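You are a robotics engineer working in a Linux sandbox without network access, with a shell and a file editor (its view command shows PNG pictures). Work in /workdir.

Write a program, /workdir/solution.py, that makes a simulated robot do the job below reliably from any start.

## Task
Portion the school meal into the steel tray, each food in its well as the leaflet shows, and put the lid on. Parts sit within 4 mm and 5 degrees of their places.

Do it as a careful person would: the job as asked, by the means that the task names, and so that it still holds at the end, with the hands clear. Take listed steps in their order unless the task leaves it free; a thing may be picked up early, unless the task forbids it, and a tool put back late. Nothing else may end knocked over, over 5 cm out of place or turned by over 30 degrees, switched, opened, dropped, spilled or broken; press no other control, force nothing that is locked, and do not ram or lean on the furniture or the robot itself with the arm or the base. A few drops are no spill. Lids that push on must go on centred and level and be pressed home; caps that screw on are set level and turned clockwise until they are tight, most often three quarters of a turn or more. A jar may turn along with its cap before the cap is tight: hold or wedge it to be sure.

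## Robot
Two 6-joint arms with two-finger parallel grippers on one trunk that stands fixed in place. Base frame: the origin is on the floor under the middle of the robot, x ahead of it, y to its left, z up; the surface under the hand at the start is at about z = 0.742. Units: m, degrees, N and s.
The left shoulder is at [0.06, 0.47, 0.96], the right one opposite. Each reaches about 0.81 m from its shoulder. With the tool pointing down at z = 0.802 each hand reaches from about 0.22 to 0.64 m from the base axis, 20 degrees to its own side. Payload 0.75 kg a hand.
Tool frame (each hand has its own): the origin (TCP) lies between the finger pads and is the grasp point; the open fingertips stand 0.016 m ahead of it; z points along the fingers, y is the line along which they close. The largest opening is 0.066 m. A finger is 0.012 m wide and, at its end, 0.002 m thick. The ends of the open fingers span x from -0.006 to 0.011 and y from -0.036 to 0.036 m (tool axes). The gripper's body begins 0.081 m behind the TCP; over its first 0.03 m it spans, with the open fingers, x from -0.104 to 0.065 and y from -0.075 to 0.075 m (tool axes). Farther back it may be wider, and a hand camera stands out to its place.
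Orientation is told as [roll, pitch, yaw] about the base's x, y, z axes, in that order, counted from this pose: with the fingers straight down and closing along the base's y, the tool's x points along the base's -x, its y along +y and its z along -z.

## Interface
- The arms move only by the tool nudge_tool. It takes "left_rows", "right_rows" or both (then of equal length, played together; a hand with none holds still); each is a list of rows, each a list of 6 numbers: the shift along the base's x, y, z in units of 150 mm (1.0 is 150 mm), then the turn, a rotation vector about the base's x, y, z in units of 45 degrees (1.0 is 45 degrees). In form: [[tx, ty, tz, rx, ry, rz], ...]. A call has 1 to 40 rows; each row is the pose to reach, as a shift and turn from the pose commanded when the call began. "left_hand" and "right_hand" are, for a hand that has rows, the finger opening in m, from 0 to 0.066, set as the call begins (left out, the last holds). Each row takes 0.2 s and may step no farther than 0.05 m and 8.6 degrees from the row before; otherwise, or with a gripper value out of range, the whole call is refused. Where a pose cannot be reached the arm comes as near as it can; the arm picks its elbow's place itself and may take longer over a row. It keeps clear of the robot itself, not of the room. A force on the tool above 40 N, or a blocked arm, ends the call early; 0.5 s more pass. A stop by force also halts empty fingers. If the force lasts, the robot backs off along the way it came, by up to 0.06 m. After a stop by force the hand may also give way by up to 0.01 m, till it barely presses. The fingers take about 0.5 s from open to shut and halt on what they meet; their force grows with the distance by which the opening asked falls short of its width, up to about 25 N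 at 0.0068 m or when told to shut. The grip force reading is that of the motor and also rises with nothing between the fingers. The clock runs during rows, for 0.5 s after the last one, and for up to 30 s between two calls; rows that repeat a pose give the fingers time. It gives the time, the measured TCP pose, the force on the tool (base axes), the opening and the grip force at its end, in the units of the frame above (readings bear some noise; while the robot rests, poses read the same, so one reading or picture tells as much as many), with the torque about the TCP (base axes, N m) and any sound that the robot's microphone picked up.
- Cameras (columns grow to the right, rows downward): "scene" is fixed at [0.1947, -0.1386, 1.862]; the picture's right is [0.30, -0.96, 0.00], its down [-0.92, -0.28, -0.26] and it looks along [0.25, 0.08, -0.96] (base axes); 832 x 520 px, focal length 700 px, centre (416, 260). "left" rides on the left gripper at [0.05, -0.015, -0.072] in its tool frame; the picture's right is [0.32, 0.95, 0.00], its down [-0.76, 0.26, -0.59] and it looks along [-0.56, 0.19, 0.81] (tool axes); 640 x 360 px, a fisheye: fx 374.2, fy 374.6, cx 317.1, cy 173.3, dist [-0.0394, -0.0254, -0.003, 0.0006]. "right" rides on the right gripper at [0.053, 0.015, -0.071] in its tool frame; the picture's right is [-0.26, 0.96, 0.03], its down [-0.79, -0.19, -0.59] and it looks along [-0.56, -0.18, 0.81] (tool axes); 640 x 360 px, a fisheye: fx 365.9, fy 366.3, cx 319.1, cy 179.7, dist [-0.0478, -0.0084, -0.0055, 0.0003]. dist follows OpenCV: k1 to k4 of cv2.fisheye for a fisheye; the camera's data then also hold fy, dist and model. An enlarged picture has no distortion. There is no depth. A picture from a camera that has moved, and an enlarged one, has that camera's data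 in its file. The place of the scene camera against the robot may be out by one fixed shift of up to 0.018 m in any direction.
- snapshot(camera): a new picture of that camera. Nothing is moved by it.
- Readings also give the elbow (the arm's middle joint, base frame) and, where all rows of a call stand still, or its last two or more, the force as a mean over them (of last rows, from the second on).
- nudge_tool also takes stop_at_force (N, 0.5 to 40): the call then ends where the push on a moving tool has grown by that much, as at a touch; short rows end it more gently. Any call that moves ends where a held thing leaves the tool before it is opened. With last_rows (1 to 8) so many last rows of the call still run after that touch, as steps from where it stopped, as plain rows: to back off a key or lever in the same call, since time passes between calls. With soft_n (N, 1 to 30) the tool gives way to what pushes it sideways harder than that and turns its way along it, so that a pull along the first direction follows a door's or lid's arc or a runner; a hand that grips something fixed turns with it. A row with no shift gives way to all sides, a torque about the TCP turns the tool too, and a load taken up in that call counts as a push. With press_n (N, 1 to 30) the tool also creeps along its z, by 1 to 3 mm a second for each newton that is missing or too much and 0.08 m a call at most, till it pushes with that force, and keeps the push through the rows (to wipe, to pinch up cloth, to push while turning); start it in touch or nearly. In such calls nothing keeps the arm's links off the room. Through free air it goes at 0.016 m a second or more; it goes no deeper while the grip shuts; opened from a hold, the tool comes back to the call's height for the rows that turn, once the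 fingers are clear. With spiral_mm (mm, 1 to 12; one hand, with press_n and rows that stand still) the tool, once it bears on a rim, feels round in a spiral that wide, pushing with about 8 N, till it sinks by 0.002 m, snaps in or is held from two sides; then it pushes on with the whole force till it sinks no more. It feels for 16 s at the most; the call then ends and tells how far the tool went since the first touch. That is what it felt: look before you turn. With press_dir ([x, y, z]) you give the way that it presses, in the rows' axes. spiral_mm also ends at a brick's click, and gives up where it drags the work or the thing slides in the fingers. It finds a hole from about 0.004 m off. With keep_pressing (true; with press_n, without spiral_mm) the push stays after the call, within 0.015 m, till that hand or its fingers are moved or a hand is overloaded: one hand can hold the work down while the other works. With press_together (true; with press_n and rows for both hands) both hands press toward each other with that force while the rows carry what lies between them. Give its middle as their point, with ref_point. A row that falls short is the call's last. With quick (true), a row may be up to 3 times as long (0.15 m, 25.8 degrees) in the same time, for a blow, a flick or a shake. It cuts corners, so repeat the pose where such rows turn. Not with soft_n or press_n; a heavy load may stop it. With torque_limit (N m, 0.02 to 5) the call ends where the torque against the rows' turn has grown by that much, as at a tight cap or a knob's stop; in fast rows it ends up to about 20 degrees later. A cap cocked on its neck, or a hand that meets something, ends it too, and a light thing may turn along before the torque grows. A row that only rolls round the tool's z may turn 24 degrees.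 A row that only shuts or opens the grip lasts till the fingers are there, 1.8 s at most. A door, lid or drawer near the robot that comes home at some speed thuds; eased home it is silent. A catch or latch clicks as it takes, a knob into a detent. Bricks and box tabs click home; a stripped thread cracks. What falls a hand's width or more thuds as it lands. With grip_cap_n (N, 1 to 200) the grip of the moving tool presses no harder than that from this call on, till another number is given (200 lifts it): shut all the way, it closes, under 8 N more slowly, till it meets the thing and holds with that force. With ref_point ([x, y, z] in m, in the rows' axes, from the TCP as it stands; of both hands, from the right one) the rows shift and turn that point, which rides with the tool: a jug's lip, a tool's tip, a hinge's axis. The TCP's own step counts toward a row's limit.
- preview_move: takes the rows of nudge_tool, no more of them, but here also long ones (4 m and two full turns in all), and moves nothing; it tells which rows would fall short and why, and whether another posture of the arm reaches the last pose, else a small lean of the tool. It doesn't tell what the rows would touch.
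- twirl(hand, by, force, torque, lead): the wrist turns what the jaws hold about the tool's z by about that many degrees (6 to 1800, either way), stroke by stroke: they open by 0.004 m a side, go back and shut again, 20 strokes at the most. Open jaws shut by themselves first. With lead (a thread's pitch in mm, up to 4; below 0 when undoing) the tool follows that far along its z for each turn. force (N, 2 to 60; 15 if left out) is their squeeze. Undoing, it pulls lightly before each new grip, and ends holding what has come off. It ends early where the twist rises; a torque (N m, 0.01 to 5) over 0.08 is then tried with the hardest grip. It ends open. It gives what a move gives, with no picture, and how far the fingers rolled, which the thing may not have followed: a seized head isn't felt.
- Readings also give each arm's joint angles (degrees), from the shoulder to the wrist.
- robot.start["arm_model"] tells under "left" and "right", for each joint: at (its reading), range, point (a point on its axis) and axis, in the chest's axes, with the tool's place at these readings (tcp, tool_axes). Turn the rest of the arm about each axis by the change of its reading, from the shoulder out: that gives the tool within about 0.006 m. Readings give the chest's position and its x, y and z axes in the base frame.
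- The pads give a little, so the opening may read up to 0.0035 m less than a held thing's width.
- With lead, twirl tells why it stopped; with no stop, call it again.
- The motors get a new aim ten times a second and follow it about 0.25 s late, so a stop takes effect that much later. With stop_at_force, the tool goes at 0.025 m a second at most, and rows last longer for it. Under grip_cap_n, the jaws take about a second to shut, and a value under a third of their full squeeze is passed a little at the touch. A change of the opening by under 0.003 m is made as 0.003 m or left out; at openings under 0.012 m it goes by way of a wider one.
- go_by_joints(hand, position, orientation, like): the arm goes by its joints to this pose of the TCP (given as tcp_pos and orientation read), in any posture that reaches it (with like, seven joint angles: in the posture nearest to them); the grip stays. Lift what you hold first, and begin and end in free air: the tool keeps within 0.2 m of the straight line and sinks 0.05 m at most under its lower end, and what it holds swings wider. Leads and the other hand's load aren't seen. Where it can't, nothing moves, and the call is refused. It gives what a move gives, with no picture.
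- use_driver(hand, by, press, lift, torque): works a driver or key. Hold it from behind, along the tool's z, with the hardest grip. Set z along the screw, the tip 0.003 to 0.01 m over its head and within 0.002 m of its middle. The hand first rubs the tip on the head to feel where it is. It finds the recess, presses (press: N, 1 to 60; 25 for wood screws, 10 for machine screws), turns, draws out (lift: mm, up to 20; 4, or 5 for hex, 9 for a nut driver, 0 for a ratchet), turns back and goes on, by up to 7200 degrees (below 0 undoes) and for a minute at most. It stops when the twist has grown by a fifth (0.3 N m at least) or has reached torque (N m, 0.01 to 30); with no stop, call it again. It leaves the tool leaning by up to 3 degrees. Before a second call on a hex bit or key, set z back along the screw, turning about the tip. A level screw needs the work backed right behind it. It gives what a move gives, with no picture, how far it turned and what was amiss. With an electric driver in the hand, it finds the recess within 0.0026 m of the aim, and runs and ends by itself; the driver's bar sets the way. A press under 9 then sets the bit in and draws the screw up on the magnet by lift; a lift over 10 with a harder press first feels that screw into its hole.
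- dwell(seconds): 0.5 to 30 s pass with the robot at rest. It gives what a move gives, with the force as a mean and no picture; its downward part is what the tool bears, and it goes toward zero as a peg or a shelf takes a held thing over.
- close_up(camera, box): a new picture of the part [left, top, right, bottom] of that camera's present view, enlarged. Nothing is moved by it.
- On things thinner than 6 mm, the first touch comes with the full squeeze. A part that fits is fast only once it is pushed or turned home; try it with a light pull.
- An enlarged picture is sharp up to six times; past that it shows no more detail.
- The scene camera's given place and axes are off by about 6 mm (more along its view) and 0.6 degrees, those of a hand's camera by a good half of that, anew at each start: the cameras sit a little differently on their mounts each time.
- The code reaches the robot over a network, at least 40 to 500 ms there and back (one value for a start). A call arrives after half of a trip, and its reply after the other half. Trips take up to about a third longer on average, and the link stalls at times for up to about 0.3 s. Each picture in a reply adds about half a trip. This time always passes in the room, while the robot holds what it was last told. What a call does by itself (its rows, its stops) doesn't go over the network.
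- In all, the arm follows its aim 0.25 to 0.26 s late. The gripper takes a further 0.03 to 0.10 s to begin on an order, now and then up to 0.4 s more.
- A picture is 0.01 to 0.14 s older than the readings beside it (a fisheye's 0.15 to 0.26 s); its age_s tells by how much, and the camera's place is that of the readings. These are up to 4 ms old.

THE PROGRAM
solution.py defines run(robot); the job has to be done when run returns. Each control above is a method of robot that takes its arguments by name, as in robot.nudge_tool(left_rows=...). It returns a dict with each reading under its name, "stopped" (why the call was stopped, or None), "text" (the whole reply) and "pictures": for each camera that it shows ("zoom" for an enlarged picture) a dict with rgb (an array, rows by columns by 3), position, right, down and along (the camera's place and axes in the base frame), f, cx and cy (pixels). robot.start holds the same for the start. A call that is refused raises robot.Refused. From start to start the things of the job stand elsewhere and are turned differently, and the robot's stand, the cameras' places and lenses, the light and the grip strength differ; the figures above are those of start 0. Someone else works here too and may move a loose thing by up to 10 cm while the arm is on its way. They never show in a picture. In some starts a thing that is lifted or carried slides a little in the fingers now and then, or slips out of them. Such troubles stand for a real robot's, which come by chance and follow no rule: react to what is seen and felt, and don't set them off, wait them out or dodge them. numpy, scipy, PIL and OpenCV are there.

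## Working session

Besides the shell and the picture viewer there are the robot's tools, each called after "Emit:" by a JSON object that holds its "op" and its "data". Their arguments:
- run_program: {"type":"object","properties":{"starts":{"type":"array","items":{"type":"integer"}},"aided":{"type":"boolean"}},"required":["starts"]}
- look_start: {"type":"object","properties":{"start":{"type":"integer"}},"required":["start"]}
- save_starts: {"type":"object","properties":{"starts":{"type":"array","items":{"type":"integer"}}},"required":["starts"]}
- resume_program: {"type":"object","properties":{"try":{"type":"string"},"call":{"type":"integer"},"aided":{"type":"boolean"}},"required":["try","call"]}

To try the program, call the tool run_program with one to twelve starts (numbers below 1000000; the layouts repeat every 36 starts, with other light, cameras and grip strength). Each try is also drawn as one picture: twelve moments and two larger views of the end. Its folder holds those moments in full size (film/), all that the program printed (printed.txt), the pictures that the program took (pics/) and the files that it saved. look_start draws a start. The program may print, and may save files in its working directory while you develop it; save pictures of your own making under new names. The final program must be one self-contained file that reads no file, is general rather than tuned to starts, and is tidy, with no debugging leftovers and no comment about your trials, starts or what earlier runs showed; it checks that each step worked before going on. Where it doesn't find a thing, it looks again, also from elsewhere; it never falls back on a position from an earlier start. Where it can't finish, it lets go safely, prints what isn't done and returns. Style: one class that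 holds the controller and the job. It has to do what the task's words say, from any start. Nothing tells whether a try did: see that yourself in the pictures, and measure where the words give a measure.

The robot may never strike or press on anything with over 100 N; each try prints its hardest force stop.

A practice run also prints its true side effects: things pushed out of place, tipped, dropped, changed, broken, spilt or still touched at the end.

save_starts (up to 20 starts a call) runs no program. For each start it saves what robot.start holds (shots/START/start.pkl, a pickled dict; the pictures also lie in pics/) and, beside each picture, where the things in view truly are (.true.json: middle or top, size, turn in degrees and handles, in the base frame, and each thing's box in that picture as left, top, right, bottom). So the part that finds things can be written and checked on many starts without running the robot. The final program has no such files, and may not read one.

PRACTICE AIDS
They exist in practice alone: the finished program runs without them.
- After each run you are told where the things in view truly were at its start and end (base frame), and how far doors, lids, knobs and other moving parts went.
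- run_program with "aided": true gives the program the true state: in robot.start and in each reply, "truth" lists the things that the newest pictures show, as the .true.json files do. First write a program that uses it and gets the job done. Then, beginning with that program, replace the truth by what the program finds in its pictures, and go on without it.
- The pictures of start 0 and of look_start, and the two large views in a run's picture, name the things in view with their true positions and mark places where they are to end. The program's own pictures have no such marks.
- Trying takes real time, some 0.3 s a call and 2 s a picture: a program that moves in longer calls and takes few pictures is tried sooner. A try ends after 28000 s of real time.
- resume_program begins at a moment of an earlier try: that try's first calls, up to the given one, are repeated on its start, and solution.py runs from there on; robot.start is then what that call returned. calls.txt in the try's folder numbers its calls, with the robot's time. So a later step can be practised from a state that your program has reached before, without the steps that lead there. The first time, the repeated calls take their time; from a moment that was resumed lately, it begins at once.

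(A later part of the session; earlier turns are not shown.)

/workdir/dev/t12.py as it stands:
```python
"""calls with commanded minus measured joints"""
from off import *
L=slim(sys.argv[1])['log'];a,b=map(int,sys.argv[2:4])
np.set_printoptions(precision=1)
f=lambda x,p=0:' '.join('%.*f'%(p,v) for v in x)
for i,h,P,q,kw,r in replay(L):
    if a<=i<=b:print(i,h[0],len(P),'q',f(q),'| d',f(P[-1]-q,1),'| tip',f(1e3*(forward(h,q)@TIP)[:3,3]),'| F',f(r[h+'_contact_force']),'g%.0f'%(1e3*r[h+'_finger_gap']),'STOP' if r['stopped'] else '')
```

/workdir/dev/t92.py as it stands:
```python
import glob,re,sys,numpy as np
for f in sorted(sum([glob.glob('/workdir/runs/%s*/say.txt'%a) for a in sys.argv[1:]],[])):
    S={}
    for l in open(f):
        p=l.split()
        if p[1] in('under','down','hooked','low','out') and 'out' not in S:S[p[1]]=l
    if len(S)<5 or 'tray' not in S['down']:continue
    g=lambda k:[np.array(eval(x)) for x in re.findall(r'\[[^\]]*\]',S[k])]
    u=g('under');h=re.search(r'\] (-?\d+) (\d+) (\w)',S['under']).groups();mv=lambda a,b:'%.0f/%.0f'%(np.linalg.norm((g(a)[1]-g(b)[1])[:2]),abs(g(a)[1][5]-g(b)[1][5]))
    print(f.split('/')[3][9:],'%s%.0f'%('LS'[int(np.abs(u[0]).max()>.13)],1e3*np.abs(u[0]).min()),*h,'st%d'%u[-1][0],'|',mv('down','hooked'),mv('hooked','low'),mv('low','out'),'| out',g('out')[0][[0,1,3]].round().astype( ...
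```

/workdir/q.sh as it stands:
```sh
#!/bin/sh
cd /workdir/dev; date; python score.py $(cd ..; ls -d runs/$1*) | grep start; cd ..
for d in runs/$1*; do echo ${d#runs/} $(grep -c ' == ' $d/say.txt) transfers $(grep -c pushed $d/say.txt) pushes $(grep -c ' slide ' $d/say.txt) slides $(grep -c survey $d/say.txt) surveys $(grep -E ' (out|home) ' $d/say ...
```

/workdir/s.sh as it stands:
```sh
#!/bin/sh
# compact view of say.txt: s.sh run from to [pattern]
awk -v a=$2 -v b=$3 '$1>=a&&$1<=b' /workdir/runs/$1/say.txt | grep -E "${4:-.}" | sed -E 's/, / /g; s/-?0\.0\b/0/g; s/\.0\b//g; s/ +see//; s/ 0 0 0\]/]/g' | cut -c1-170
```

Emit:
{"op": "run_program", "data": {"starts": [576,577,581,597,601,605], "aided": true}}

```text
start 576: the program ran to its end; ended at 2587 s after 972 calls; force stops 0; side effects: none; picture: runs/050_start576/film.png
truly, at the start (base frame, m): school meal tray middle [0.436, -0.109, 0.765], turned -79.0 degrees; rice round middle [0.406, 0.309, 0.765], turned -38.0 degrees; rice round middle [0.41, 0.203, 0.765], turned 122.0 degrees; rice round middle [0.399, 0.138, 0.765], turned -16.0 degrees; tempeh block middle [0.484, 0.287, 0.755], turned 138.0 degrees; tempeh block middle [0.478, 0.216, 0.755], turned -167.0 degrees; fried drumstick middle [0.582, 0.239, 0.762], turned -34.0 degrees; corn cob piece middle [0.483, 0.148, 0.764], turned 17.0 degrees; watermelon piece middle [0.571, 0.16, 0.758], turned -85.0 degrees; school meal tray lid middle [0.431, -0.378, 0.797], turned 15.0 degrees; serving pan middle [0.49, 0.214, 0.754], turned -95.0 degrees; lid stand middle [0.429, -0.365, 0.769], turned -100.0 degrees
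truly, at the end (base frame, m): school meal tray middle [0.379, -0.102, 0.765], turned -98.0 degrees; rice round middle [0.471, -0.155, 0.764], turned -126.0 degrees; rice round middle [0.376, -0.143, 0.764], turned -102.0 degrees; rice round middle [0.422, -0.149, 0.764], turned -179.0 degrees; tempeh block middle [0.385, -0.05, 0.754], turned -9.0 degrees; tempeh block middle [0.387, -0.051, 0.77], turned 174.0 degrees; fried drumstick middle [0.473, -0.063, 0.761], turned -7.0 degrees; corn cob piece middle [0.301, -0.039, 0.763], turned 2.0 degrees; watermelon piece middle [0.294, -0.131, 0.757], turned -97.0 degrees; school meal tray lid middle [0.381, -0.103, 0.789], turned 82.0 degrees
The meal is packed.

start 577: the program ran to its end; ended at 2123 s after 801 calls; force stops 0; side effects: none; picture: runs/050_start577/film.png
truly, at the start (base frame, m): school meal tray middle [0.461, -0.2, 0.758], turned -74.0 degrees; rice round middle [0.333, 0.206, 0.758], turned 37.0 degrees; rice round middle [0.337, 0.151, 0.758], turned 144.0 degrees; rice round middle [0.339, 0.068, 0.758], turned -163.0 degrees; tempeh block middle [0.433, 0.223, 0.749], turned -17.0 degrees; tempeh block middle [0.438, 0.142, 0.749], turned 66.0 degrees; fried drumstick middle [0.515, 0.162, 0.755], turned 34.0 degrees; corn cob piece middle [0.413, 0.034, 0.758], turned 170.0 degrees; watermelon piece middle [0.511, 0.074, 0.752], turned -78.0 degrees; school meal tray lid middle [0.539, -0.507, 0.79], turned 156.0 degrees; serving pan middle [0.429, 0.133, 0.748], turned -88.0 degrees
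truly, at the end (base frame, m): school meal tray middle [0.472, -0.202, 0.758], turned -79.0 degrees; rice round middle [0.575, -0.228, 0.758], turned -4.0 degrees; rice round middle [0.487, -0.245, 0.758], turned 102.0 degrees; rice round middle [0.531, -0.237, 0.758], turned 18.0 degrees; tempeh block middle [0.465, -0.168, 0.748], turned -167.0 degrees; tempeh block middle [0.464, -0.171, 0.764], turned 11.0 degrees; fried drumstick middle [0.547, -0.138, 0.754], turned 3.0 degrees; corn cob piece middle [0.381, -0.183, 0.757], turned 80.0 degrees; watermelon piece middle [0.402, -0.258, 0.751], turned -78.0 degrees; school meal tray lid middle [0.47, -0.203, 0.782], turned -79.0 degrees
Trouble: the tray is no longer where it was
The meal is packed.

start 581: the program ran to its end; ended at 2544 s after 932 calls; force stops 0; side effects: none; picture: runs/050_start581/film.png
truly, at the start (base frame, m): school meal tray middle [0.375, -0.368, 0.771], turned -145.0 degrees; rice round middle [0.406, 0.073, 0.771], turned -120.0 degrees; rice round middle [0.369, 0.021, 0.771], turned 148.0 degrees; rice round middle [0.333, -0.069, 0.771], turned 22.0 degrees; tempeh block middle [0.489, 0.043, 0.761], turned -53.0 degrees; tempeh block middle [0.463, -0.037, 0.761], turned -170.0 degrees; fried drumstick middle [0.604, -0.023, 0.767], turned 74.0 degrees; corn cob piece middle [0.427, -0.112, 0.77], turned 130.0 degrees; watermelon piece middle [0.545, -0.095, 0.764], turned 78.0 degrees; school meal tray lid middle [0.318, -0.631, 0.805], turned -2.0 degrees; serving pan middle [0.476, -0.028, 0.759], turned -107.0 degrees; leaflet middle [0.733, -0.393, 0.886], turned -94.0 degrees
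truly, at the end (base frame, m): school meal tray middle [0.388, -0.337, 0.771], turned -110.0 degrees; rice round middle [0.469, -0.41, 0.771], turned -170.0 degrees; rice round middle [0.377, -0.378, 0.771], turned 95.0 degrees; rice round middle [0.423, -0.394, 0.771], turned -14.0 degrees; tempeh block middle [0.407, -0.288, 0.777], turned 159.0 degrees; tempeh block middle [0.407, -0.288, 0.76], turned -22.0 degrees; fried drumstick middle [0.492, -0.319, 0.767], turned -20.0 degrees; corn cob piece middle [0.323, -0.257, 0.77], turned -160.0 degrees; school meal tray lid middle [0.39, -0.338, 0.796], turned 70.0 degrees; lid stand middle [0.319, -0.649, 0.776], turned -116.0 degrees
Trouble: the rice was not found
Trouble: the rice was not found
The meal is packed.

start 597: the program ran to its end; ended at 1769 s after 714 calls; force stops 0; side effects: none; picture: runs/050_start597/film.png
truly, at the start (base frame, m): school meal tray middle [0.4, -0.249, 0.767], turned 3.0 degrees; rice round middle [0.339, 0.164, 0.768], turned -122.0 degrees; rice round middle [0.404, 0.019, 0.768], turned -89.0 degrees; rice round middle [0.323, 0.042, 0.768], turned 8.0 degrees; tempeh block middle [0.422, 0.18, 0.758], turned 168.0 degrees; tempeh block middle [0.437, 0.091, 0.758], turned -5.0 degrees; fried drumstick middle [0.529, 0.131, 0.764], turned -159.0 degrees; corn cob piece middle [0.33, 0.103, 0.767], turned 100.0 degrees; watermelon piece middle [0.488, 0.031, 0.761], turned 46.0 degrees; school meal tray lid middle [0.388, -0.56, 0.799], turned 2.0 degrees; serving pan middle [0.422, 0.09, 0.757], turned -94.0 degrees
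truly, at the end (base frame, m): school meal tray middle [0.409, -0.255, 0.767], turned 1.0 degrees; rice round middle [0.45, -0.159, 0.767], turned -118.0 degrees; rice round middle [0.45, -0.25, 0.767], turned -71.0 degrees; rice round middle [0.449, -0.204, 0.767], turned -22.0 degrees; tempeh block middle [0.36, -0.256, 0.757], turned 91.0 degrees; tempeh block middle [0.36, -0.256, 0.773], turned -89.0 degrees; fried drumstick middle [0.359, -0.168, 0.763], turned 91.0 degrees; corn cob piece middle [0.362, -0.34, 0.766], turned 175.0 degrees; watermelon piece middle [0.451, -0.334, 0.76], turned 1.0 degrees; school meal tray lid middle [0.409, -0.257, 0.791], turned 1.0 degrees; lid stand middle [0.373, -0.569, 0.771], turned -90.0 degrees
The meal is packed.

start 601: the program ran to its end; ended at 2270 s after 732 calls; force stops 0; side effects: none; picture: runs/050_start601/film.png
truly, at the start (base frame, m): school meal tray middle [0.371, -0.256, 0.771], turned 144.0 degrees; rice round middle [0.383, 0.153, 0.771], turned 67.0 degrees; rice round middle [0.363, 0.083, 0.771], turned -66.0 degrees; rice round middle [0.359, 0.02, 0.771], turned -50.0 degrees; tempeh block middle [0.487, 0.156, 0.761], turned -53.0 degrees; tempeh block middle [0.439, 0.072, 0.761], turned 157.0 degrees; fried drumstick middle [0.553, -0.024, 0.768], turned 164.0 degrees; corn cob piece middle [0.43, -0.001, 0.77], turned -148.0 degrees; watermelon piece middle [0.574, 0.118, 0.765], turned -114.0 degrees; school meal tray lid middle [0.312, -0.535, 0.803], turned 168.0 degrees; serving pan middle [0.463, 0.068, 0.76], turned -103.0 degrees; leaflet middle [0.706, -0.244, 0.88], turned -100.0 degrees
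truly, at the end (base frame, m): school meal tray middle [0.366, -0.245, 0.771], turned 170.0 degrees; rice round middle [0.309, -0.332, 0.77], turned 57.0 degrees; rice round middle [0.324, -0.244, 0.77], turned 120.0 degrees; rice round middle [0.317, -0.288, 0.77], turned -77.0 degrees; tempeh block middle [0.416, -0.254, 0.76], turned 80.0 degrees; tempeh block middle [0.416, -0.254, 0.777], turned -99.0 degrees; corn cob piece middle [0.43, -0.169, 0.77], turned -162.0 degrees; watermelon piece middle [0.339, -0.159, 0.764], turned 170.0 degrees; school meal tray lid middle [0.364, -0.245, 0.795], turned 170.0 degrees; lid stand middle [0.307, -0.55, 0.775], turned -93.0 degrees
Trouble: the pan is no longer where it was
The meal is packed.

start 605: the program ran to its end; ended at 2738 s after 990 calls; force stops 0; side effects: none; picture: runs/050_start605/film.png
truly, at the start (base frame, m): school meal tray middle [0.575, -0.215, 0.767], turned 80.0 degrees; rice round middle [0.418, 0.26, 0.767], turned -102.0 degrees; rice round middle [0.431, 0.192, 0.767], turned -155.0 degrees; rice round middle [0.454, 0.08, 0.767], turned -135.0 degrees; tempeh block middle [0.505, 0.284, 0.757], turned -8.0 degrees; tempeh block middle [0.526, 0.179, 0.757], turned 41.0 degrees; fried drumstick middle [0.622, 0.274, 0.763], turned 118.0 degrees; corn cob piece middle [0.527, 0.103, 0.766], turned -179.0 degrees; watermelon piece middle [0.628, 0.135, 0.76], turned 104.0 degrees; school meal tray lid middle [0.609, -0.426, 0.799], turned -102.0 degrees; serving pan middle [0.531, 0.185, 0.756], turned -82.0 degrees
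truly, at the end (base frame, m): school meal tray middle [0.487, -0.18, 0.767], turned 79.0 degrees; rice round middle [0.401, -0.121, 0.766], turned -16.0 degrees; rice round middle [0.491, -0.139, 0.766], turned 113.0 degrees; rice round middle [0.444, -0.132, 0.766], turned -116.0 degrees; tempeh block middle [0.478, -0.227, 0.772], turned 168.0 degrees; tempeh block middle [0.477, -0.228, 0.756], turned -13.0 degrees; fried drumstick middle [0.393, -0.213, 0.763], turned 170.0 degrees; watermelon piece middle [0.573, -0.155, 0.759], turned 79.0 degrees; school meal tray lid middle [0.484, -0.181, 0.791], turned -101.0 degrees
Trouble: the rice was not found
The meal is packed.
```

```bash
cd /workdir; ./q.sh 050; python dev/t92.py 050
```

```text
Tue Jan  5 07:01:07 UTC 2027
050_start576 r2.9 r2.4 r3.3 c2.0 t3.2/1 t2.0/2 m1.6/1 d3.0/1 l2.2/0
050_start577 r3.5 r4.0 r4.0 c12.6 t13.9/2 t16.9/0 m0.6/1 d0.9/8 l2.2/0
050_start581 r3.0 r1.9 r2.5 c1.8 t1.4/1 t1.4/2 m2.4/1 d2.3/0 l2.2/0
050_start597 r1.8 r0.8 r1.1 c0.5 t0.7/0 t0.7/0 m0.5/0 d1.4/0 l2.0/0
050_start601 r1.5 r1.8 r1.0 c1.8 t2.0/0 t2.0/1 m0.5/0 d3.9/1 l2.0/0
050_start605 r1.2 r1.0 r2.9 c2.4 t1.1/1 t0.3/2 m0.2/0 d2.5/1 l3.2/0
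050_start576 20 transfers 0 pushes 3 slides 4 surveys out [2.3 -1.7 39.5] home [2.1 -0.7 39.5]
050_start577 18 transfers 0 pushes 0 slides 3 surveys out [-2.2 -0.6 39.2] home [-2.2 -0.6 39.2]
683 TROUBLE RuntimeError('the tray is no longer where it was') [('cover', 1971), ('fetch_lid', 1774)
050_start581 16 transfers 0 pushes 2 slides 6 surveys out [2.6 -1.2 41.0] home [2.2 -0.3 41.0]
146 TROUBLE RuntimeError('the rice was not found') [('portion', 1944), ('survey', 2040), ('survey', 
244 TROUBLE RuntimeError('the rice was not found') [('portion', 1944), ('survey', 2040), ('survey', 
050_start597 16 transfers 1 pushes 0 slides 3 surveys out [7.0 42.2 1.0 1.0] home [-2.0 39.2]
050_start601 14 transfers 0 pushes 3 slides 3 surveys out [-0.6 -2.1 39.3] home [0.3 -2.0 39.3]
262 TROUBLE RuntimeError('the pan is no longer where it was') [('portion', 1949), ('serve', 1912), (
050_start605 19 transfers 0 pushes 3 slides 4 surveys out [2.8 1.6 39.2] home [2.8 1.6 39.2]
143 TROUBLE RuntimeError('the rice was not found') [('portion', 1944), ('survey', 2040), ('survey', 
576 L80 45 0 F st30 | 8/0 1/0 0/0 | out [ 2 -2  0]
577 L80 -15 180 T st20 | 2/0 0/0 0/0 | out [-2 -1  0]
581 L80 15 0 F st30 | 3/1 0/0 0/0 | out [ 3 -1  0]
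597 S40 -15 0 F st30 | 5/0 0/0 0/0 | out [7 0 1]
601 S0 0 0 F st30 | 4/1 0/0 0/0 | out [-1 -2  0]
605 L20 -30 0 F st20 | 3/0 0/0 0/0 | out [3 2 0]
```

```bash
cd /workdir; cd dev; python t85.py runs/050_start577 | tail -8; cd ..; ./s.sh 050_start577 655 720 'tray|lid|under|shut' | cut -c1-110;  ./s.sh 050_start581 0 290 'found';  ./s.sh 050_start605 0 200 'found'; ./s.sh 050_start601 245 262 'pan'; cd dev; python t12.py runs/050_start577 668 682 | cut -c1-150
```

```text
   678 rice during under [0.6 0.2]>[ 2.  -3.9]
   678 rice during under [-2.1 -1.5]>[-0.8 -2.9]
   678 drumstick during under [1.  0.6]>[-0.7  1.1]
   693 rice during under [-0.8 -2.9]>[-0.7 -5.5]
   693 corn during under [-0.5 -2. ]>[ -1.2 -11.5]
   693 drumstick during under [-0.7  1.1]>[ 0.4 -0.4]
   736 melon during under [1.6 1.6]>[-0.  -0.6]
   740 rice during under [-0.7 -5.5]>[-0.3 -3.5]
661 tray m0.78 s2.99 [0 -0.4 0] err [0 0 0 0 0 -0.1]
661 under 45.6515 31.2727 None [0.08 0.1065] -30 0 True [42 20] [20 13 11]
668 under 29.7273 22 24 [0.04 0.1065] -30 0 True [30 14] [20 13 11]
671 under 29.7273 31.8182 31.8182 [0.04 0.1065] -30 0 True [30 14] [20 13 11]
672 lid m0.88 s0.89 [0.6 0.8 -2 0 0 0.1] err [-2.8 -1.5 1.1 0 0 -0.7]
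676 shut 0.0093 32.6 [-0.9 -1.1 -0.8 0.1 0.2 -0.1]
678 lid m0.81 s0.89 [0.6 -1.2 -1.4 2.5 1.2 1] err [2.4 -3.9 -6.3 20 0 2.2]
679 tray m0.24 s0.86 [7.9 -5.2 0.6 0 0 -1.8] err [10.1 -14.8 -0.6 0 0 6.7]
683 TROUBLE RuntimeError('the tray is no longer where it was') [('cover' 1971) ('fetch_lid' 1774) ('confirm' 1
698 lid m0.92 s3.00 [3.9 -3.3 -0.2 0 0 0.2] err [-2.1 -0.4 -0.7 0 0 0.2]
706 tray m0.80 s2.98 [10.4 4 0 0 0 -3] err [0 0 0]
706 under 45.3809 31.2727 None [0.08 0.1065] -30 180 True [42 20] [20 13 11]
713 under 50.6585 14.5455 29.0909 [0.08 0.1065] -15 180 True [42 20] [20 13 11]
716 under 50.6585 7.2727 7.2727 [0.08 0.1065] -15 180 True [42 20] [20 13 11]
717 lid m0.89 s0.89 [0.7 0.7 -2 0 0 0.2] err [-2.4 -0.2 1.4]
76 found melo 0.90 temp 0.89 corn 0.87 temp 0.81 drum 0.75
146 TROUBLE RuntimeError('the rice was not found') [('portion' 1944) ('survey' 2040) ('survey' 1321) ('find_in_pan' 1289) ('find_strays' 1294) ('find_stray' 1313)]
167 found temp 0.94 temp 0.88 melo 0.94 corn 0.88 drum 0.74 rice 0.67 rice 0.66 rice 0.65
244 TROUBLE RuntimeError('the rice was not found') [('portion' 1944) ('survey' 2040) ('survey' 1321) ('find_in_pan' 1289) ('find_strays' 1294) ('find_stray' 1313)]
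265 found temp 0.90 melo 0.95 temp 0.86 corn 0.88 drum 0.75 rice 0.67 rice 0.65 rice 0.65
82 found temp 0.77 melo 0.83 temp 0.72 rice 0.67 corn 0.69 rice 0.63
143 TROUBLE RuntimeError('the rice was not found') [('portion' 1944) ('survey' 2040) ('survey' 1321) ('find_in_pan' 1289) ('find_strays' 1294) ('find_stray' 1313)]
167 found temp 0.77 temp 0.72 corn 0.61 melo 0.69 rice 0.62 rice 0.63
249 pan m0.66 s1.11 [-2.3 -11.7 -0.4 0 0 0.3] err [0.5 9.9 1.7 0 0 0.1]
262 TROUBLE RuntimeError('the pan is no longer where it was') [('portion' 1949) ('serve' 1912) ('transfer' 1497) ('carry_over' 1468) ('confirm' 1210)]
669 r 12 q 34 30 121 107 -62 62 | d 0.1 -0.9 -0.3 -0.4 -0.1 -0.0 | tip 451 -422 813 | F -2 -2 -0 g66 
670 r 5 q 34 33 121 106 -61 65 | d 0.1 -0.7 -0.3 -0.3 -0.2 0.2 | tip 452 -422 795 | F -0 0 -0 g66 
673 r 12 q 23 37 118 95 -56 66 | d 0.1 -0.7 -0.3 -0.2 -0.2 -0.2 | tip 493 -478 778 | F 0 -1 0 g66 
674 r 14 q 27 36 120 91 -72 70 | d 0.1 -0.8 -0.6 -0.2 -0.4 -0.1 | tip 490 -480 830 | F -2 -1 -1 g66 
675 r 7 q 27 36 120 91 -72 70 | d 0.1 -0.8 -0.5 -0.3 -0.4 0.0 | tip 489 -480 831 | F -1 -2 1 g10 
676 r 3 q 27 36 120 91 -72 70 | d 0.1 -0.8 -0.5 -0.2 -0.3 0.0 | tip 490 -480 831 | F 0 -0 1 g9 
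677 r 11 q 27 30 121 92 -72 64 | d 0.1 -1.2 -0.3 -0.4 -0.5 0.1 | tip 491 -479 868 | F 1 1 -2 g9 
680 r 31 q 27 25 121 93 -72 60 | d 0.0 -0.9 -0.6 -0.4 -0.5 0.1 | tip 490 -478 892 | F -3 -2 -1 g9 
681 r 14 q 27 36 119 91 -72 70 | d 0.0 -0.7 -0.5 -0.3 -0.6 0.0 | tip 490 -478 831 | F -3 -2 -0 g9 
682 r 3 q 27 36 119 91 -72 70 | d -0.0 -0.7 -0.5 -0.4 -0.4 -0.0 | tip 490 -479 831 | F -2 -1 2 g66 
```

```bash
cd /workdir && wc -l src/*.py && cat src/h_run.py src/g_lid.py
```

```text
   175 src/a_head.py
   387 src/b_things.py
   216 src/c_plan.py
   384 src/d_class.py
   352 src/e_job.py
   142 src/f_slide.py
   220 src/g_lid.py
   133 src/h_run.py
  2009 total

    # ------------------------------------------------------------------------------- the job

    def set_up(self):
        views = self.calibrate()
        self.find_vessels(views)
        near = [view for view in views + self.inspect('right', middle_of(self.tray), 0.23)
                if view.camera != 'scene']
        spread = (0.004, 0.004, 0.006, 0, 0, 1, 0.02)
        tray = fit(self.tray, steep_views(near, self.tray), spread, 0.006, [self.lid])
        self.find_vessels(views, tray.pose[2, 3])
        self.say('tray', tray.pose[2, 3], tray.scale, tray.match, self.true(tray)['size'][1] / 0.285 if self.true(tray) else 0) #DEV
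        self.tray = tray
        self.pan_home = self.pan.pose

    def serve(self, course):
        """Brings one food to its place, and sets it again while it lies there too inexactly.

        Tells whether it already lay right."""
        kind, allowance = MENU[course][0], np.zeros(2)
        limits = [0.75, 0.52, 0.56, 0.64, 0.74, 0.9]  # of the misfit: as found, after each setting
        for moves in range(14):
            place = self.place_of(course)
            taken = [self.place_of(other) for other in range(len(MENU)) if other != course]
            wanted = [food for food in self.foods if food.kind == kind
                      and all(misfit(food, pose) > 1.4 for pose in taken)]
            wanted = [food for food in wanted if norm((food.pose - place)[:3, 3]) < 0.04] or wanted
            if any(misfit(food, place) < (1 if self.covered(food) else limits[0])
                   for food in wanted):
                return moves == 0
            if len(limits) == 1:
                break
            way = self.find_way(wanted, course)
            if way:
                way.goal, again = shift(*allowance) @ way.goal, lies_in(way.food, self.tray)
                self.transfer(way)
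                if lies_in(self.foods[-1], self.tray):
                    limits.pop(0)
                    miss = (self.place_of(course) - self.foods[-1].pose)[:2, 3]
                    allowance = np.clip(allowance + 0.4 * again * miss, -0.0015, 0.0015)
        raise RuntimeError(f'the {kind} does not lie in its place')

    def find_way(self, wanted, course):
        """The next transfer toward serving one of these foods; None if a vessel was moved."""
        def best_move():
            return cheapest([self.plan_move(food, self.place_of(course)) for food in wanted])
        way = best_move()
        if way.cost > 2 * AWKWARD and fallen(wanted[0]):
            way = cheapest([way, self.plan_turning(wanted[0], self.place_of(course))])
            if np.isfinite(way.cost):
                return way
        if way.cost > AWKWARD:
            paths = self.slide_paths(self.pan, PAN_TURNS)
            if self.improve(self.pan, paths, self.fetching_costs(paths[:, -1], wanted),
                            lambda: best_move().cost, 12):
                return self.find_in_pan()
            way = cheapest([way, self.plan_room(wanted, self.place_of(course))])
        if way.cost > 2 * AWKWARD:
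            paths = self.slide_paths(self.tray, TRAY_TURNS)
            if self.improve(self.tray, paths, self.serving_costs(paths[:, -1], [course]),
                            lambda: best_move().cost):
                return None
        if not np.isfinite(way.cost):
            raise RuntimeError(f'no way was found to serve the {MENU[course][0]}')
        return way

    def portion(self):
        self.survey()
        for _ in range(3):
            if not self.place_tray():
                break
        for course in range(len(MENU)):
            self.serve(course)
        for _ in range(3):  # setting one food right may have stirred another
            self.survey()
            if all([self.serve(course) for course in range(len(MENU))]):
                break

    def return_pan(self):
        for _ in range(3):
            turned = abs(yaw_of(inv(self.pan.pose) @ self.pan_home))
            if misfit(self.pan, self.pan_home) < 5 and turned < 18:
                return
            self.refind('left', self.pan)
            self.slide(self.pan, np.array(between(self.pan.pose, self.pan_home, 8)))
        raise RuntimeError('the pan is not back in its place')

    def cover(self):
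        views = self.refind('right', self.lid)
        if not lies_in(self.lid, self.tray):
            self.refind('right', self.tray)
            if self.lid_cost() > 2 * AWKWARD:
                self.improve(self.tray, self.slide_paths(self.tray, TRAY_TURNS), 0, self.lid_cost)
            way = self.way_under_lid(views)
            self.fetch_lid(way)
            self.lower_lid(way)
        self.press_lid()

    def withdraw(self):
        """Sets down what is still held, lets go, and takes both hands away from the work."""
        for hand in HANDS:
            held, self.held[hand] = self.held[hand], None
            if held and self.gap(hand) > 0.002:
                points = carry(self.pose(hand), np.r_[body(held), hand_points(self.gap(hand))])
                room = np.min(points[:, 2] - self.charts[MARGINS.index(0)][cells(points)] / 1000)
                self.glide(hand, shift(z=-max(room, 0)) @ self.pose(hand))
            if self.skyline is not None and not self.parked(hand):
                self.set_fingers(hand, max(self.gap(hand) + 0.008, 0.035))
                self.park(hand)
                self.jump(hand, self.parking[hand])

    def persist(self, step, tries):
        """Does a step, beginning it anew after any trouble; tells whether it got done."""
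        for _ in range(tries):
            try:
                self.withdraw()
                step()
                return True
            except (RuntimeError, ValueError, IndexError, cv2.error, self.robot.Refused) as trouble:
                print(f'Trouble: {trouble}')
                self.mishaps.append(self.errand)
        return False

    def run(self):
        ready = self.persist(self.set_up, 3)
        portioned = ready and self.persist(self.portion, 12)
        tidy = not ready or self.persist(self.return_pan, 3)
        covered = portioned and self.persist(self.cover, 6)
        clear = self.persist(self.withdraw, 3)
        steps = {'portioning the food': portioned, 'putting the pan back': tidy,
                 'putting the lid on': covered, 'clearing the hands': clear}
        undone = [name for name, done in steps.items() if not done]
        print('Not done: ' + ', '.join(undone) if undone else 'The meal is packed.')

    # ------------------------------------------------------------------------------- the lid

    def seats(self):
        """The two poses in which the lid sits on the tray."""
        return self.tray.pose @ level(0, 0, (RIM - SKIRT) * self.tray.scale, np.array([0, 180]))

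    def lid_ways(self):
        """The ways in which the right hand can take the lid and put it on, cheapest first."""
        grips = lid_grips(self.lid)
        taking = self.lid.pose @ np.array([[taking_lid(g, p) for p in TAKING] for g in grips])
        leaving = np.array([[leaving_lid(g, p) for p in LEAVING] for g in grips])
        self.chart(self.lid)
        paint(self.skyline, underside(self.lid, 1.12), int(1000 * body(self.lid)[:, 2].max()))
        costs = [self.sequence_costs(taking, flipped) for flipped in (False, True)]
        for chart in self.charts:
            paint(chart, underside(self.lid, 0.85), int(1000 * (self.lid.pose[2, 3] + SKIRT)))
            paint(chart, underside(self.tray, 1.08), int(self.ground.min()))
        ways = []
        for flipped, seat in product((False, True), self.seats()):
            take, leave = costs[flipped], self.sequence_costs(seat @ leaving, flipped)
            for i in np.flatnonzero(np.isfinite(take.min(1) + leave.min(1))):
                first = shift(z=0.04) @ taking[i, take[i].argmin(), -1]
                last = seat @ leaving[i, leave[i].argmin(), 0]
                held = thing_at('lid', inv(holding_lid(grips[i])), 1.06 * self.lid.scale)
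                poses = self.raised(np.array([first] + between(first, last, 8)), held)
                joints = self.joints_for('right', poses, flipped)
                turning = np.abs(np.diff(joints, axis=0)).max()
                if in_range(joints).all() and turning < 36:
                    ways.append(SimpleNamespace(
                        cost=grips[i].cost + take[i].min() + leave[i].min() + turning / 4,
                        grip=grips[i], seat=seat, flipped=flipped,
                        taking=TAKING[take[i].argmin()], leaving=LEAVING[leave[i].argmin()]))
        return sorted(ways, key=lambda way: way.cost)

    def lid_cost(self):
        """How hard it is to put the lid on, given that its stand may bar some of the ways."""
        return np.mean(([way.cost for way in self.lid_ways()] + [200] * 8)[:8])

    def sequence_costs(self, poses, flipped):
        """The cost of each sequence of poses, by grip and pitch."""
        lifted = shift(z=0.05) @ poses
        joints = self.joints_for('right', np.concatenate([poses, lifted], 2), flipped)
        steady = ((np.abs(np.diff(joints, axis=2)).max((2, 3)) < 60) & in_range(joints).all(2)
                  & (np.abs(joints[..., 4]).min(2) > 14))
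        exact, lower = (self.effort('right', shift(z=-sag) @ poses, WIDE, flipped).max(2)
                        for sag in (0, 0.009))
        return np.where(steady, np.clip(lower, exact, exact + 50) + [0, 6, 22], np.inf)

    def way_under_lid(self, views):
        """Looks under the lid for a place that its stand leaves free; the hand waits there."""
        plan_middle = [*self.lid.pose[:2, 3], self.tray.pose[2, 3]]
        inward, across = np.linspace(0, BITE + 0.012, 15), np.linspace(-0.02, 0.02, 11)
        strip = np.transpose(grid(inward, across, [0]))
        ways, views, last = self.lid_ways(), [without(view, [self.lid]) for view in views], None
        if not ways:
            raise RuntimeError('the lid is out of reach')
        for _ in range(8):
            plan = plan_view(views, plan_middle, (0.2, 0.2), 0.002)
            bare = np.max([np.where(trust > 0, likeness(rgb, 'table') > 0.5, -1)
                           for rgb, trust in plan.layers], 0)
            for way in ways:
                points = carry(self.lid.pose @ way.grip.edge @ turn('z', way.grip.heading), strip)
                under = bare[tuple(((points - plan.points[0, 0])[:, :2] / plan.cell).astype(int).T)]
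                way.risk = 300 * np.mean(under == 0) + 30 * np.mean(under < 0)
            way = min(ways, key=lambda way: way.cost + way.risk - 5 * (way is last))
            self.say('under', way.cost, way.risk, last and last.risk, way.grip.edge[:2, 3], way.grip.heading, way.grip.roll, way.flipped, way.taking, way.leaving) #DEV
            if way is last:
                return way
            before = self.lid.pose @ taking_lid(way.grip, way.taking)[0]
            self.chart()
            self.travel('right', before, flipped=way.flipped, opening=WIDE)
            self.settle('right', before, 0.002)
            self.say('before', difference(before, self.pose('right'))) #DEV
            views.append(without(self.picture('right'), [self.lid]))
            last = way
        raise RuntimeError('no free place was found under the lid')

    def see_held_lid(self):
        """Sees by the scene camera how the lid lies in the hand.

        From low down, the steel's reflections hide all but the lid's turn and a large slip."""
        held = self.held['right']
        lid = thing_at('lid', self.pose('right') @ held.pose, held.scale)
        view = self.look('scene', middle_of(lid), 0.21)
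        low = steepness(view, lid) < 0.85
        for reach in (0.015, 0.04):
            seen = fit(lid, [view], np.array([0.3, 0.3, 0.1, 60, 60, 140, 0]) * reach, reach)
            self.note(lid, seen, view) #DEV
            shown = seen.seen < 0.15 or seen.match > 0.3 + (0.04 if low else 0.22) / self.ease()
            if shown and self.gap('right') > 0.002:
                hold = inv(self.pose('right')) @ seen.pose
                slip = (hold @ inv(held.pose))[:3, 3]
                held.pose = shift(*-slip) @ hold if low and norm(slip) < 0.015 else hold
                return
        raise RuntimeError('the lid has slipped')

    def carry_lid(self, goal):
        """Moves the hand that holds the lid straight on, till it is above a pose."""
        poses = np.array([self.pose('right')] + between(self.pose('right'), goal, 24))
        self.glide('right', *self.raised(poses, self.held['right']), step=0.02, hold=3)

    def fetch_lid(self, way):
        """Takes the lid and leans it on the tray's far rim; on trouble, it is put back."""
        before, under, bearing = self.lid.pose @ taking_lid(way.grip, way.taking)
        self.confirm(self.lid)
        self.glide('right', under, step=0.008)
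        self.glide('right', bearing, step=0.005)
        self.set_fingers('right', 0, hold=7, grip_cap_n=7)
        self.set_fingers('right', 0, grip_cap_n=200)
        self.say('shut', self.gap('right'), self.reading['right_grip_force'], difference(bearing, self.pose('right'))) #DEV
        held = self.held['right'] = thing_at('lid', inv(holding_lid(way.grip)), self.lid.scale)
        inward = (way.seat @ way.grip.edge)[:3, 0]
        goal = shift(*OVERSHOOT * inward) @ way.seat @ hinged(way.grip, way.leaving)
        try:
            self.glide('right', shift(z=0.04) @ bearing, step=0.006, hold=2)
            self.see_held_lid()
            self.confirm(self.tray)
            self.carry_lid(goal @ inv(held.pose))
            for _ in range(2):
                self.see_held_lid()
                self.settle('right', shift(z=0.024) @ goal @ inv(held.pose), 0.0015, 3)
            self.glide('right', goal @ inv(held.pose), step=0.004)
        except RuntimeError:
            if self.gap('right') > 0.002:
                self.carry_lid(shift(z=0.04) @ bearing)
                self.glide('right', bearing, step=0.006)
                self.held['right'] = None
                self.set_fingers('right', WIDE)
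                self.glide('right', under, before, step=0.006)
            raise

    def lower_lid(self, way):
        """Draws the lid back till its skirt hooks on the far rim, and lets it off the finger."""
        outward = -(way.seat @ way.grip.edge)[:3, 0]
        seat = shift(*0.004 * outward) @ way.seat  # the tray comes along a little
        _, lowered, at_rim, clear = seat @ leaving_lid(way.grip, way.leaving)
        paint(self.ground, underside(self.lid, 0.9), int(1000 * (self.lid.pose[2, 3] + SKIRT)))
        self.lid.pose, self.held['right'] = seat, None
        self.chart()
        self.peek('down') #DEV
        self.glide('right', shift(*(OVERSHOOT + 0.012) * outward) @ self.pose('right'), step=0.003)
        self.peek('hooked') #DEV
        self.set_fingers('right', 0.02)
        self.set_fingers('right', WIDE)
        self.settle('right', lowered, 0.002, 2, step=0.004)
        self.peek('low') #DEV
        self.glide('right', at_rim, step=0.004)
        self.peek('rim') #DEV
        for further in (0, 0.025, 0.05):
            self.glide('right', shift(*further * outward) @ clear, step=0.004, hold=2)
            seen = fit(self.lid, [self.look('scene', middle_of(self.lid), 0.23)],
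                       (0.02, 0.02, 0.002, 0, 0, 3, 0), 0.05)
            self.note(self.lid, seen, None) #DEV
            self.lid.pose = seen.pose
            if (seen.pose - seat)[:3, 3] @ outward < further + 0.022:
                break
        self.peek('out') #DEV
        self.chart()

    def point_at(self, points):
        """Brings the shut right hand over the first of these points; gives its poses at them."""
        yaw, lean = grid(np.arange(0, 360, 15), np.arange(-42, 43, 6))
        poses = shift(*points.T)[:, None] @ turn('z', yaw) @ TOOL_DOWN @ turn('y', lean)
        cost = self.effort('right', shift(z=0.016) @ poses[0], 0) + (lean / 6) ** 2
        if not np.isfinite(cost.min()):
            raise RuntimeError('the hand does not reach the lid')
        poses = poses[:, cost.argmin()]
        self.travel('right', poses[0], opening=0, grip_cap_n=200)
        self.settle('right', shift(z=0.022) @ poses[0], 0.002)
        return poses

    def press_on(self, point, force):
        """Presses straight down on the lid with about this force; tells how far it stands proud."""
        pose, = self.point_at(point[None])
        self.glide('right', pose, step=0.004)
        joints = self.joints('right')
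        nudged = self.pose('right', joints + np.eye(6))
        levers = (nudged - self.pose('right'))[:, 2, 3] / np.radians(1)
        resting = joints + joint_lag(joints)[0] + self.bias['right']
        aims = forward('right', resting - np.outer(np.linspace(0, force, 5), GIVE * levers))
        self.say('touch', difference(pose, self.pose('right'))) #DEV
        self.send('right', aims, hold=2)
        height = carry(self.pose('right'), hand_points(0))[:, 2].min()
        self.say('proud', height - point[2], difference(pose, self.pose('right')), self.reading['right_contact_force']) #DEV
        self.send('right', aims[::-1])
        self.glide('right', shift(z=0.03) @ self.pose('right'), step=0.006)
        self.peek('off') #DEV
        return height - point[2]

    def push_lid(self, side):
        """Pushes the lid in a little from one side, given in its own axes."""
        edge = side * (half_size(self.lid) + [[0.024], [-0.004]]) - [0, 0, 0.002]
        start, end = self.point_at(carry(self.lid.pose, edge))
        self.glide('right', start, end, step=0.004)
        self.glide('right', shift(z=0.04) @ start)
        self.peek('pushed') #DEV

    def press_lid(self):
        """Feels at its corners whether the lid sits level, and presses it home. A lid that rides on
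        the rim is lowest on the side that overhangs, and is pushed in from there."""
        corners = np.array([[1, 1, 0], [-1, 1, 0], [-1, -1, 0], [1, -1, 0]])
        half = half_size(self.lid)
        for _ in range(5):
            self.refind('right', self.lid)
            if not lies_in(self.lid, self.tray):
                raise RuntimeError('the lid is not on the tray')
            self.lid.pose[2, 3] = self.seats()[0, 2, 3]
            self.peek('press') #DEV
            offset = (self.lid.pose - self.tray.pose)[:2, 3]
            self.relocate(self.tray, shift(*offset) @ self.tray.pose)
            spots = carry(self.lid.pose, corners * (half - 0.04) + [0, 0, half[2]])
            proud = np.array([self.press_on(spot, 11) for spot in spots])
            sides = (proud + np.roll(proud, 1)) / 2
            if np.abs(sides).max() < 0.004 and np.ptp(sides) < 0.0022:
                self.press_on(spots.mean(0), 25)
                self.peek('home') #DEV
                return
            self.push_lid((corners + np.roll(corners, 1, 0))[sides.argmin()] / 2)
        raise RuntimeError('the lid does not sit on the tray')
```

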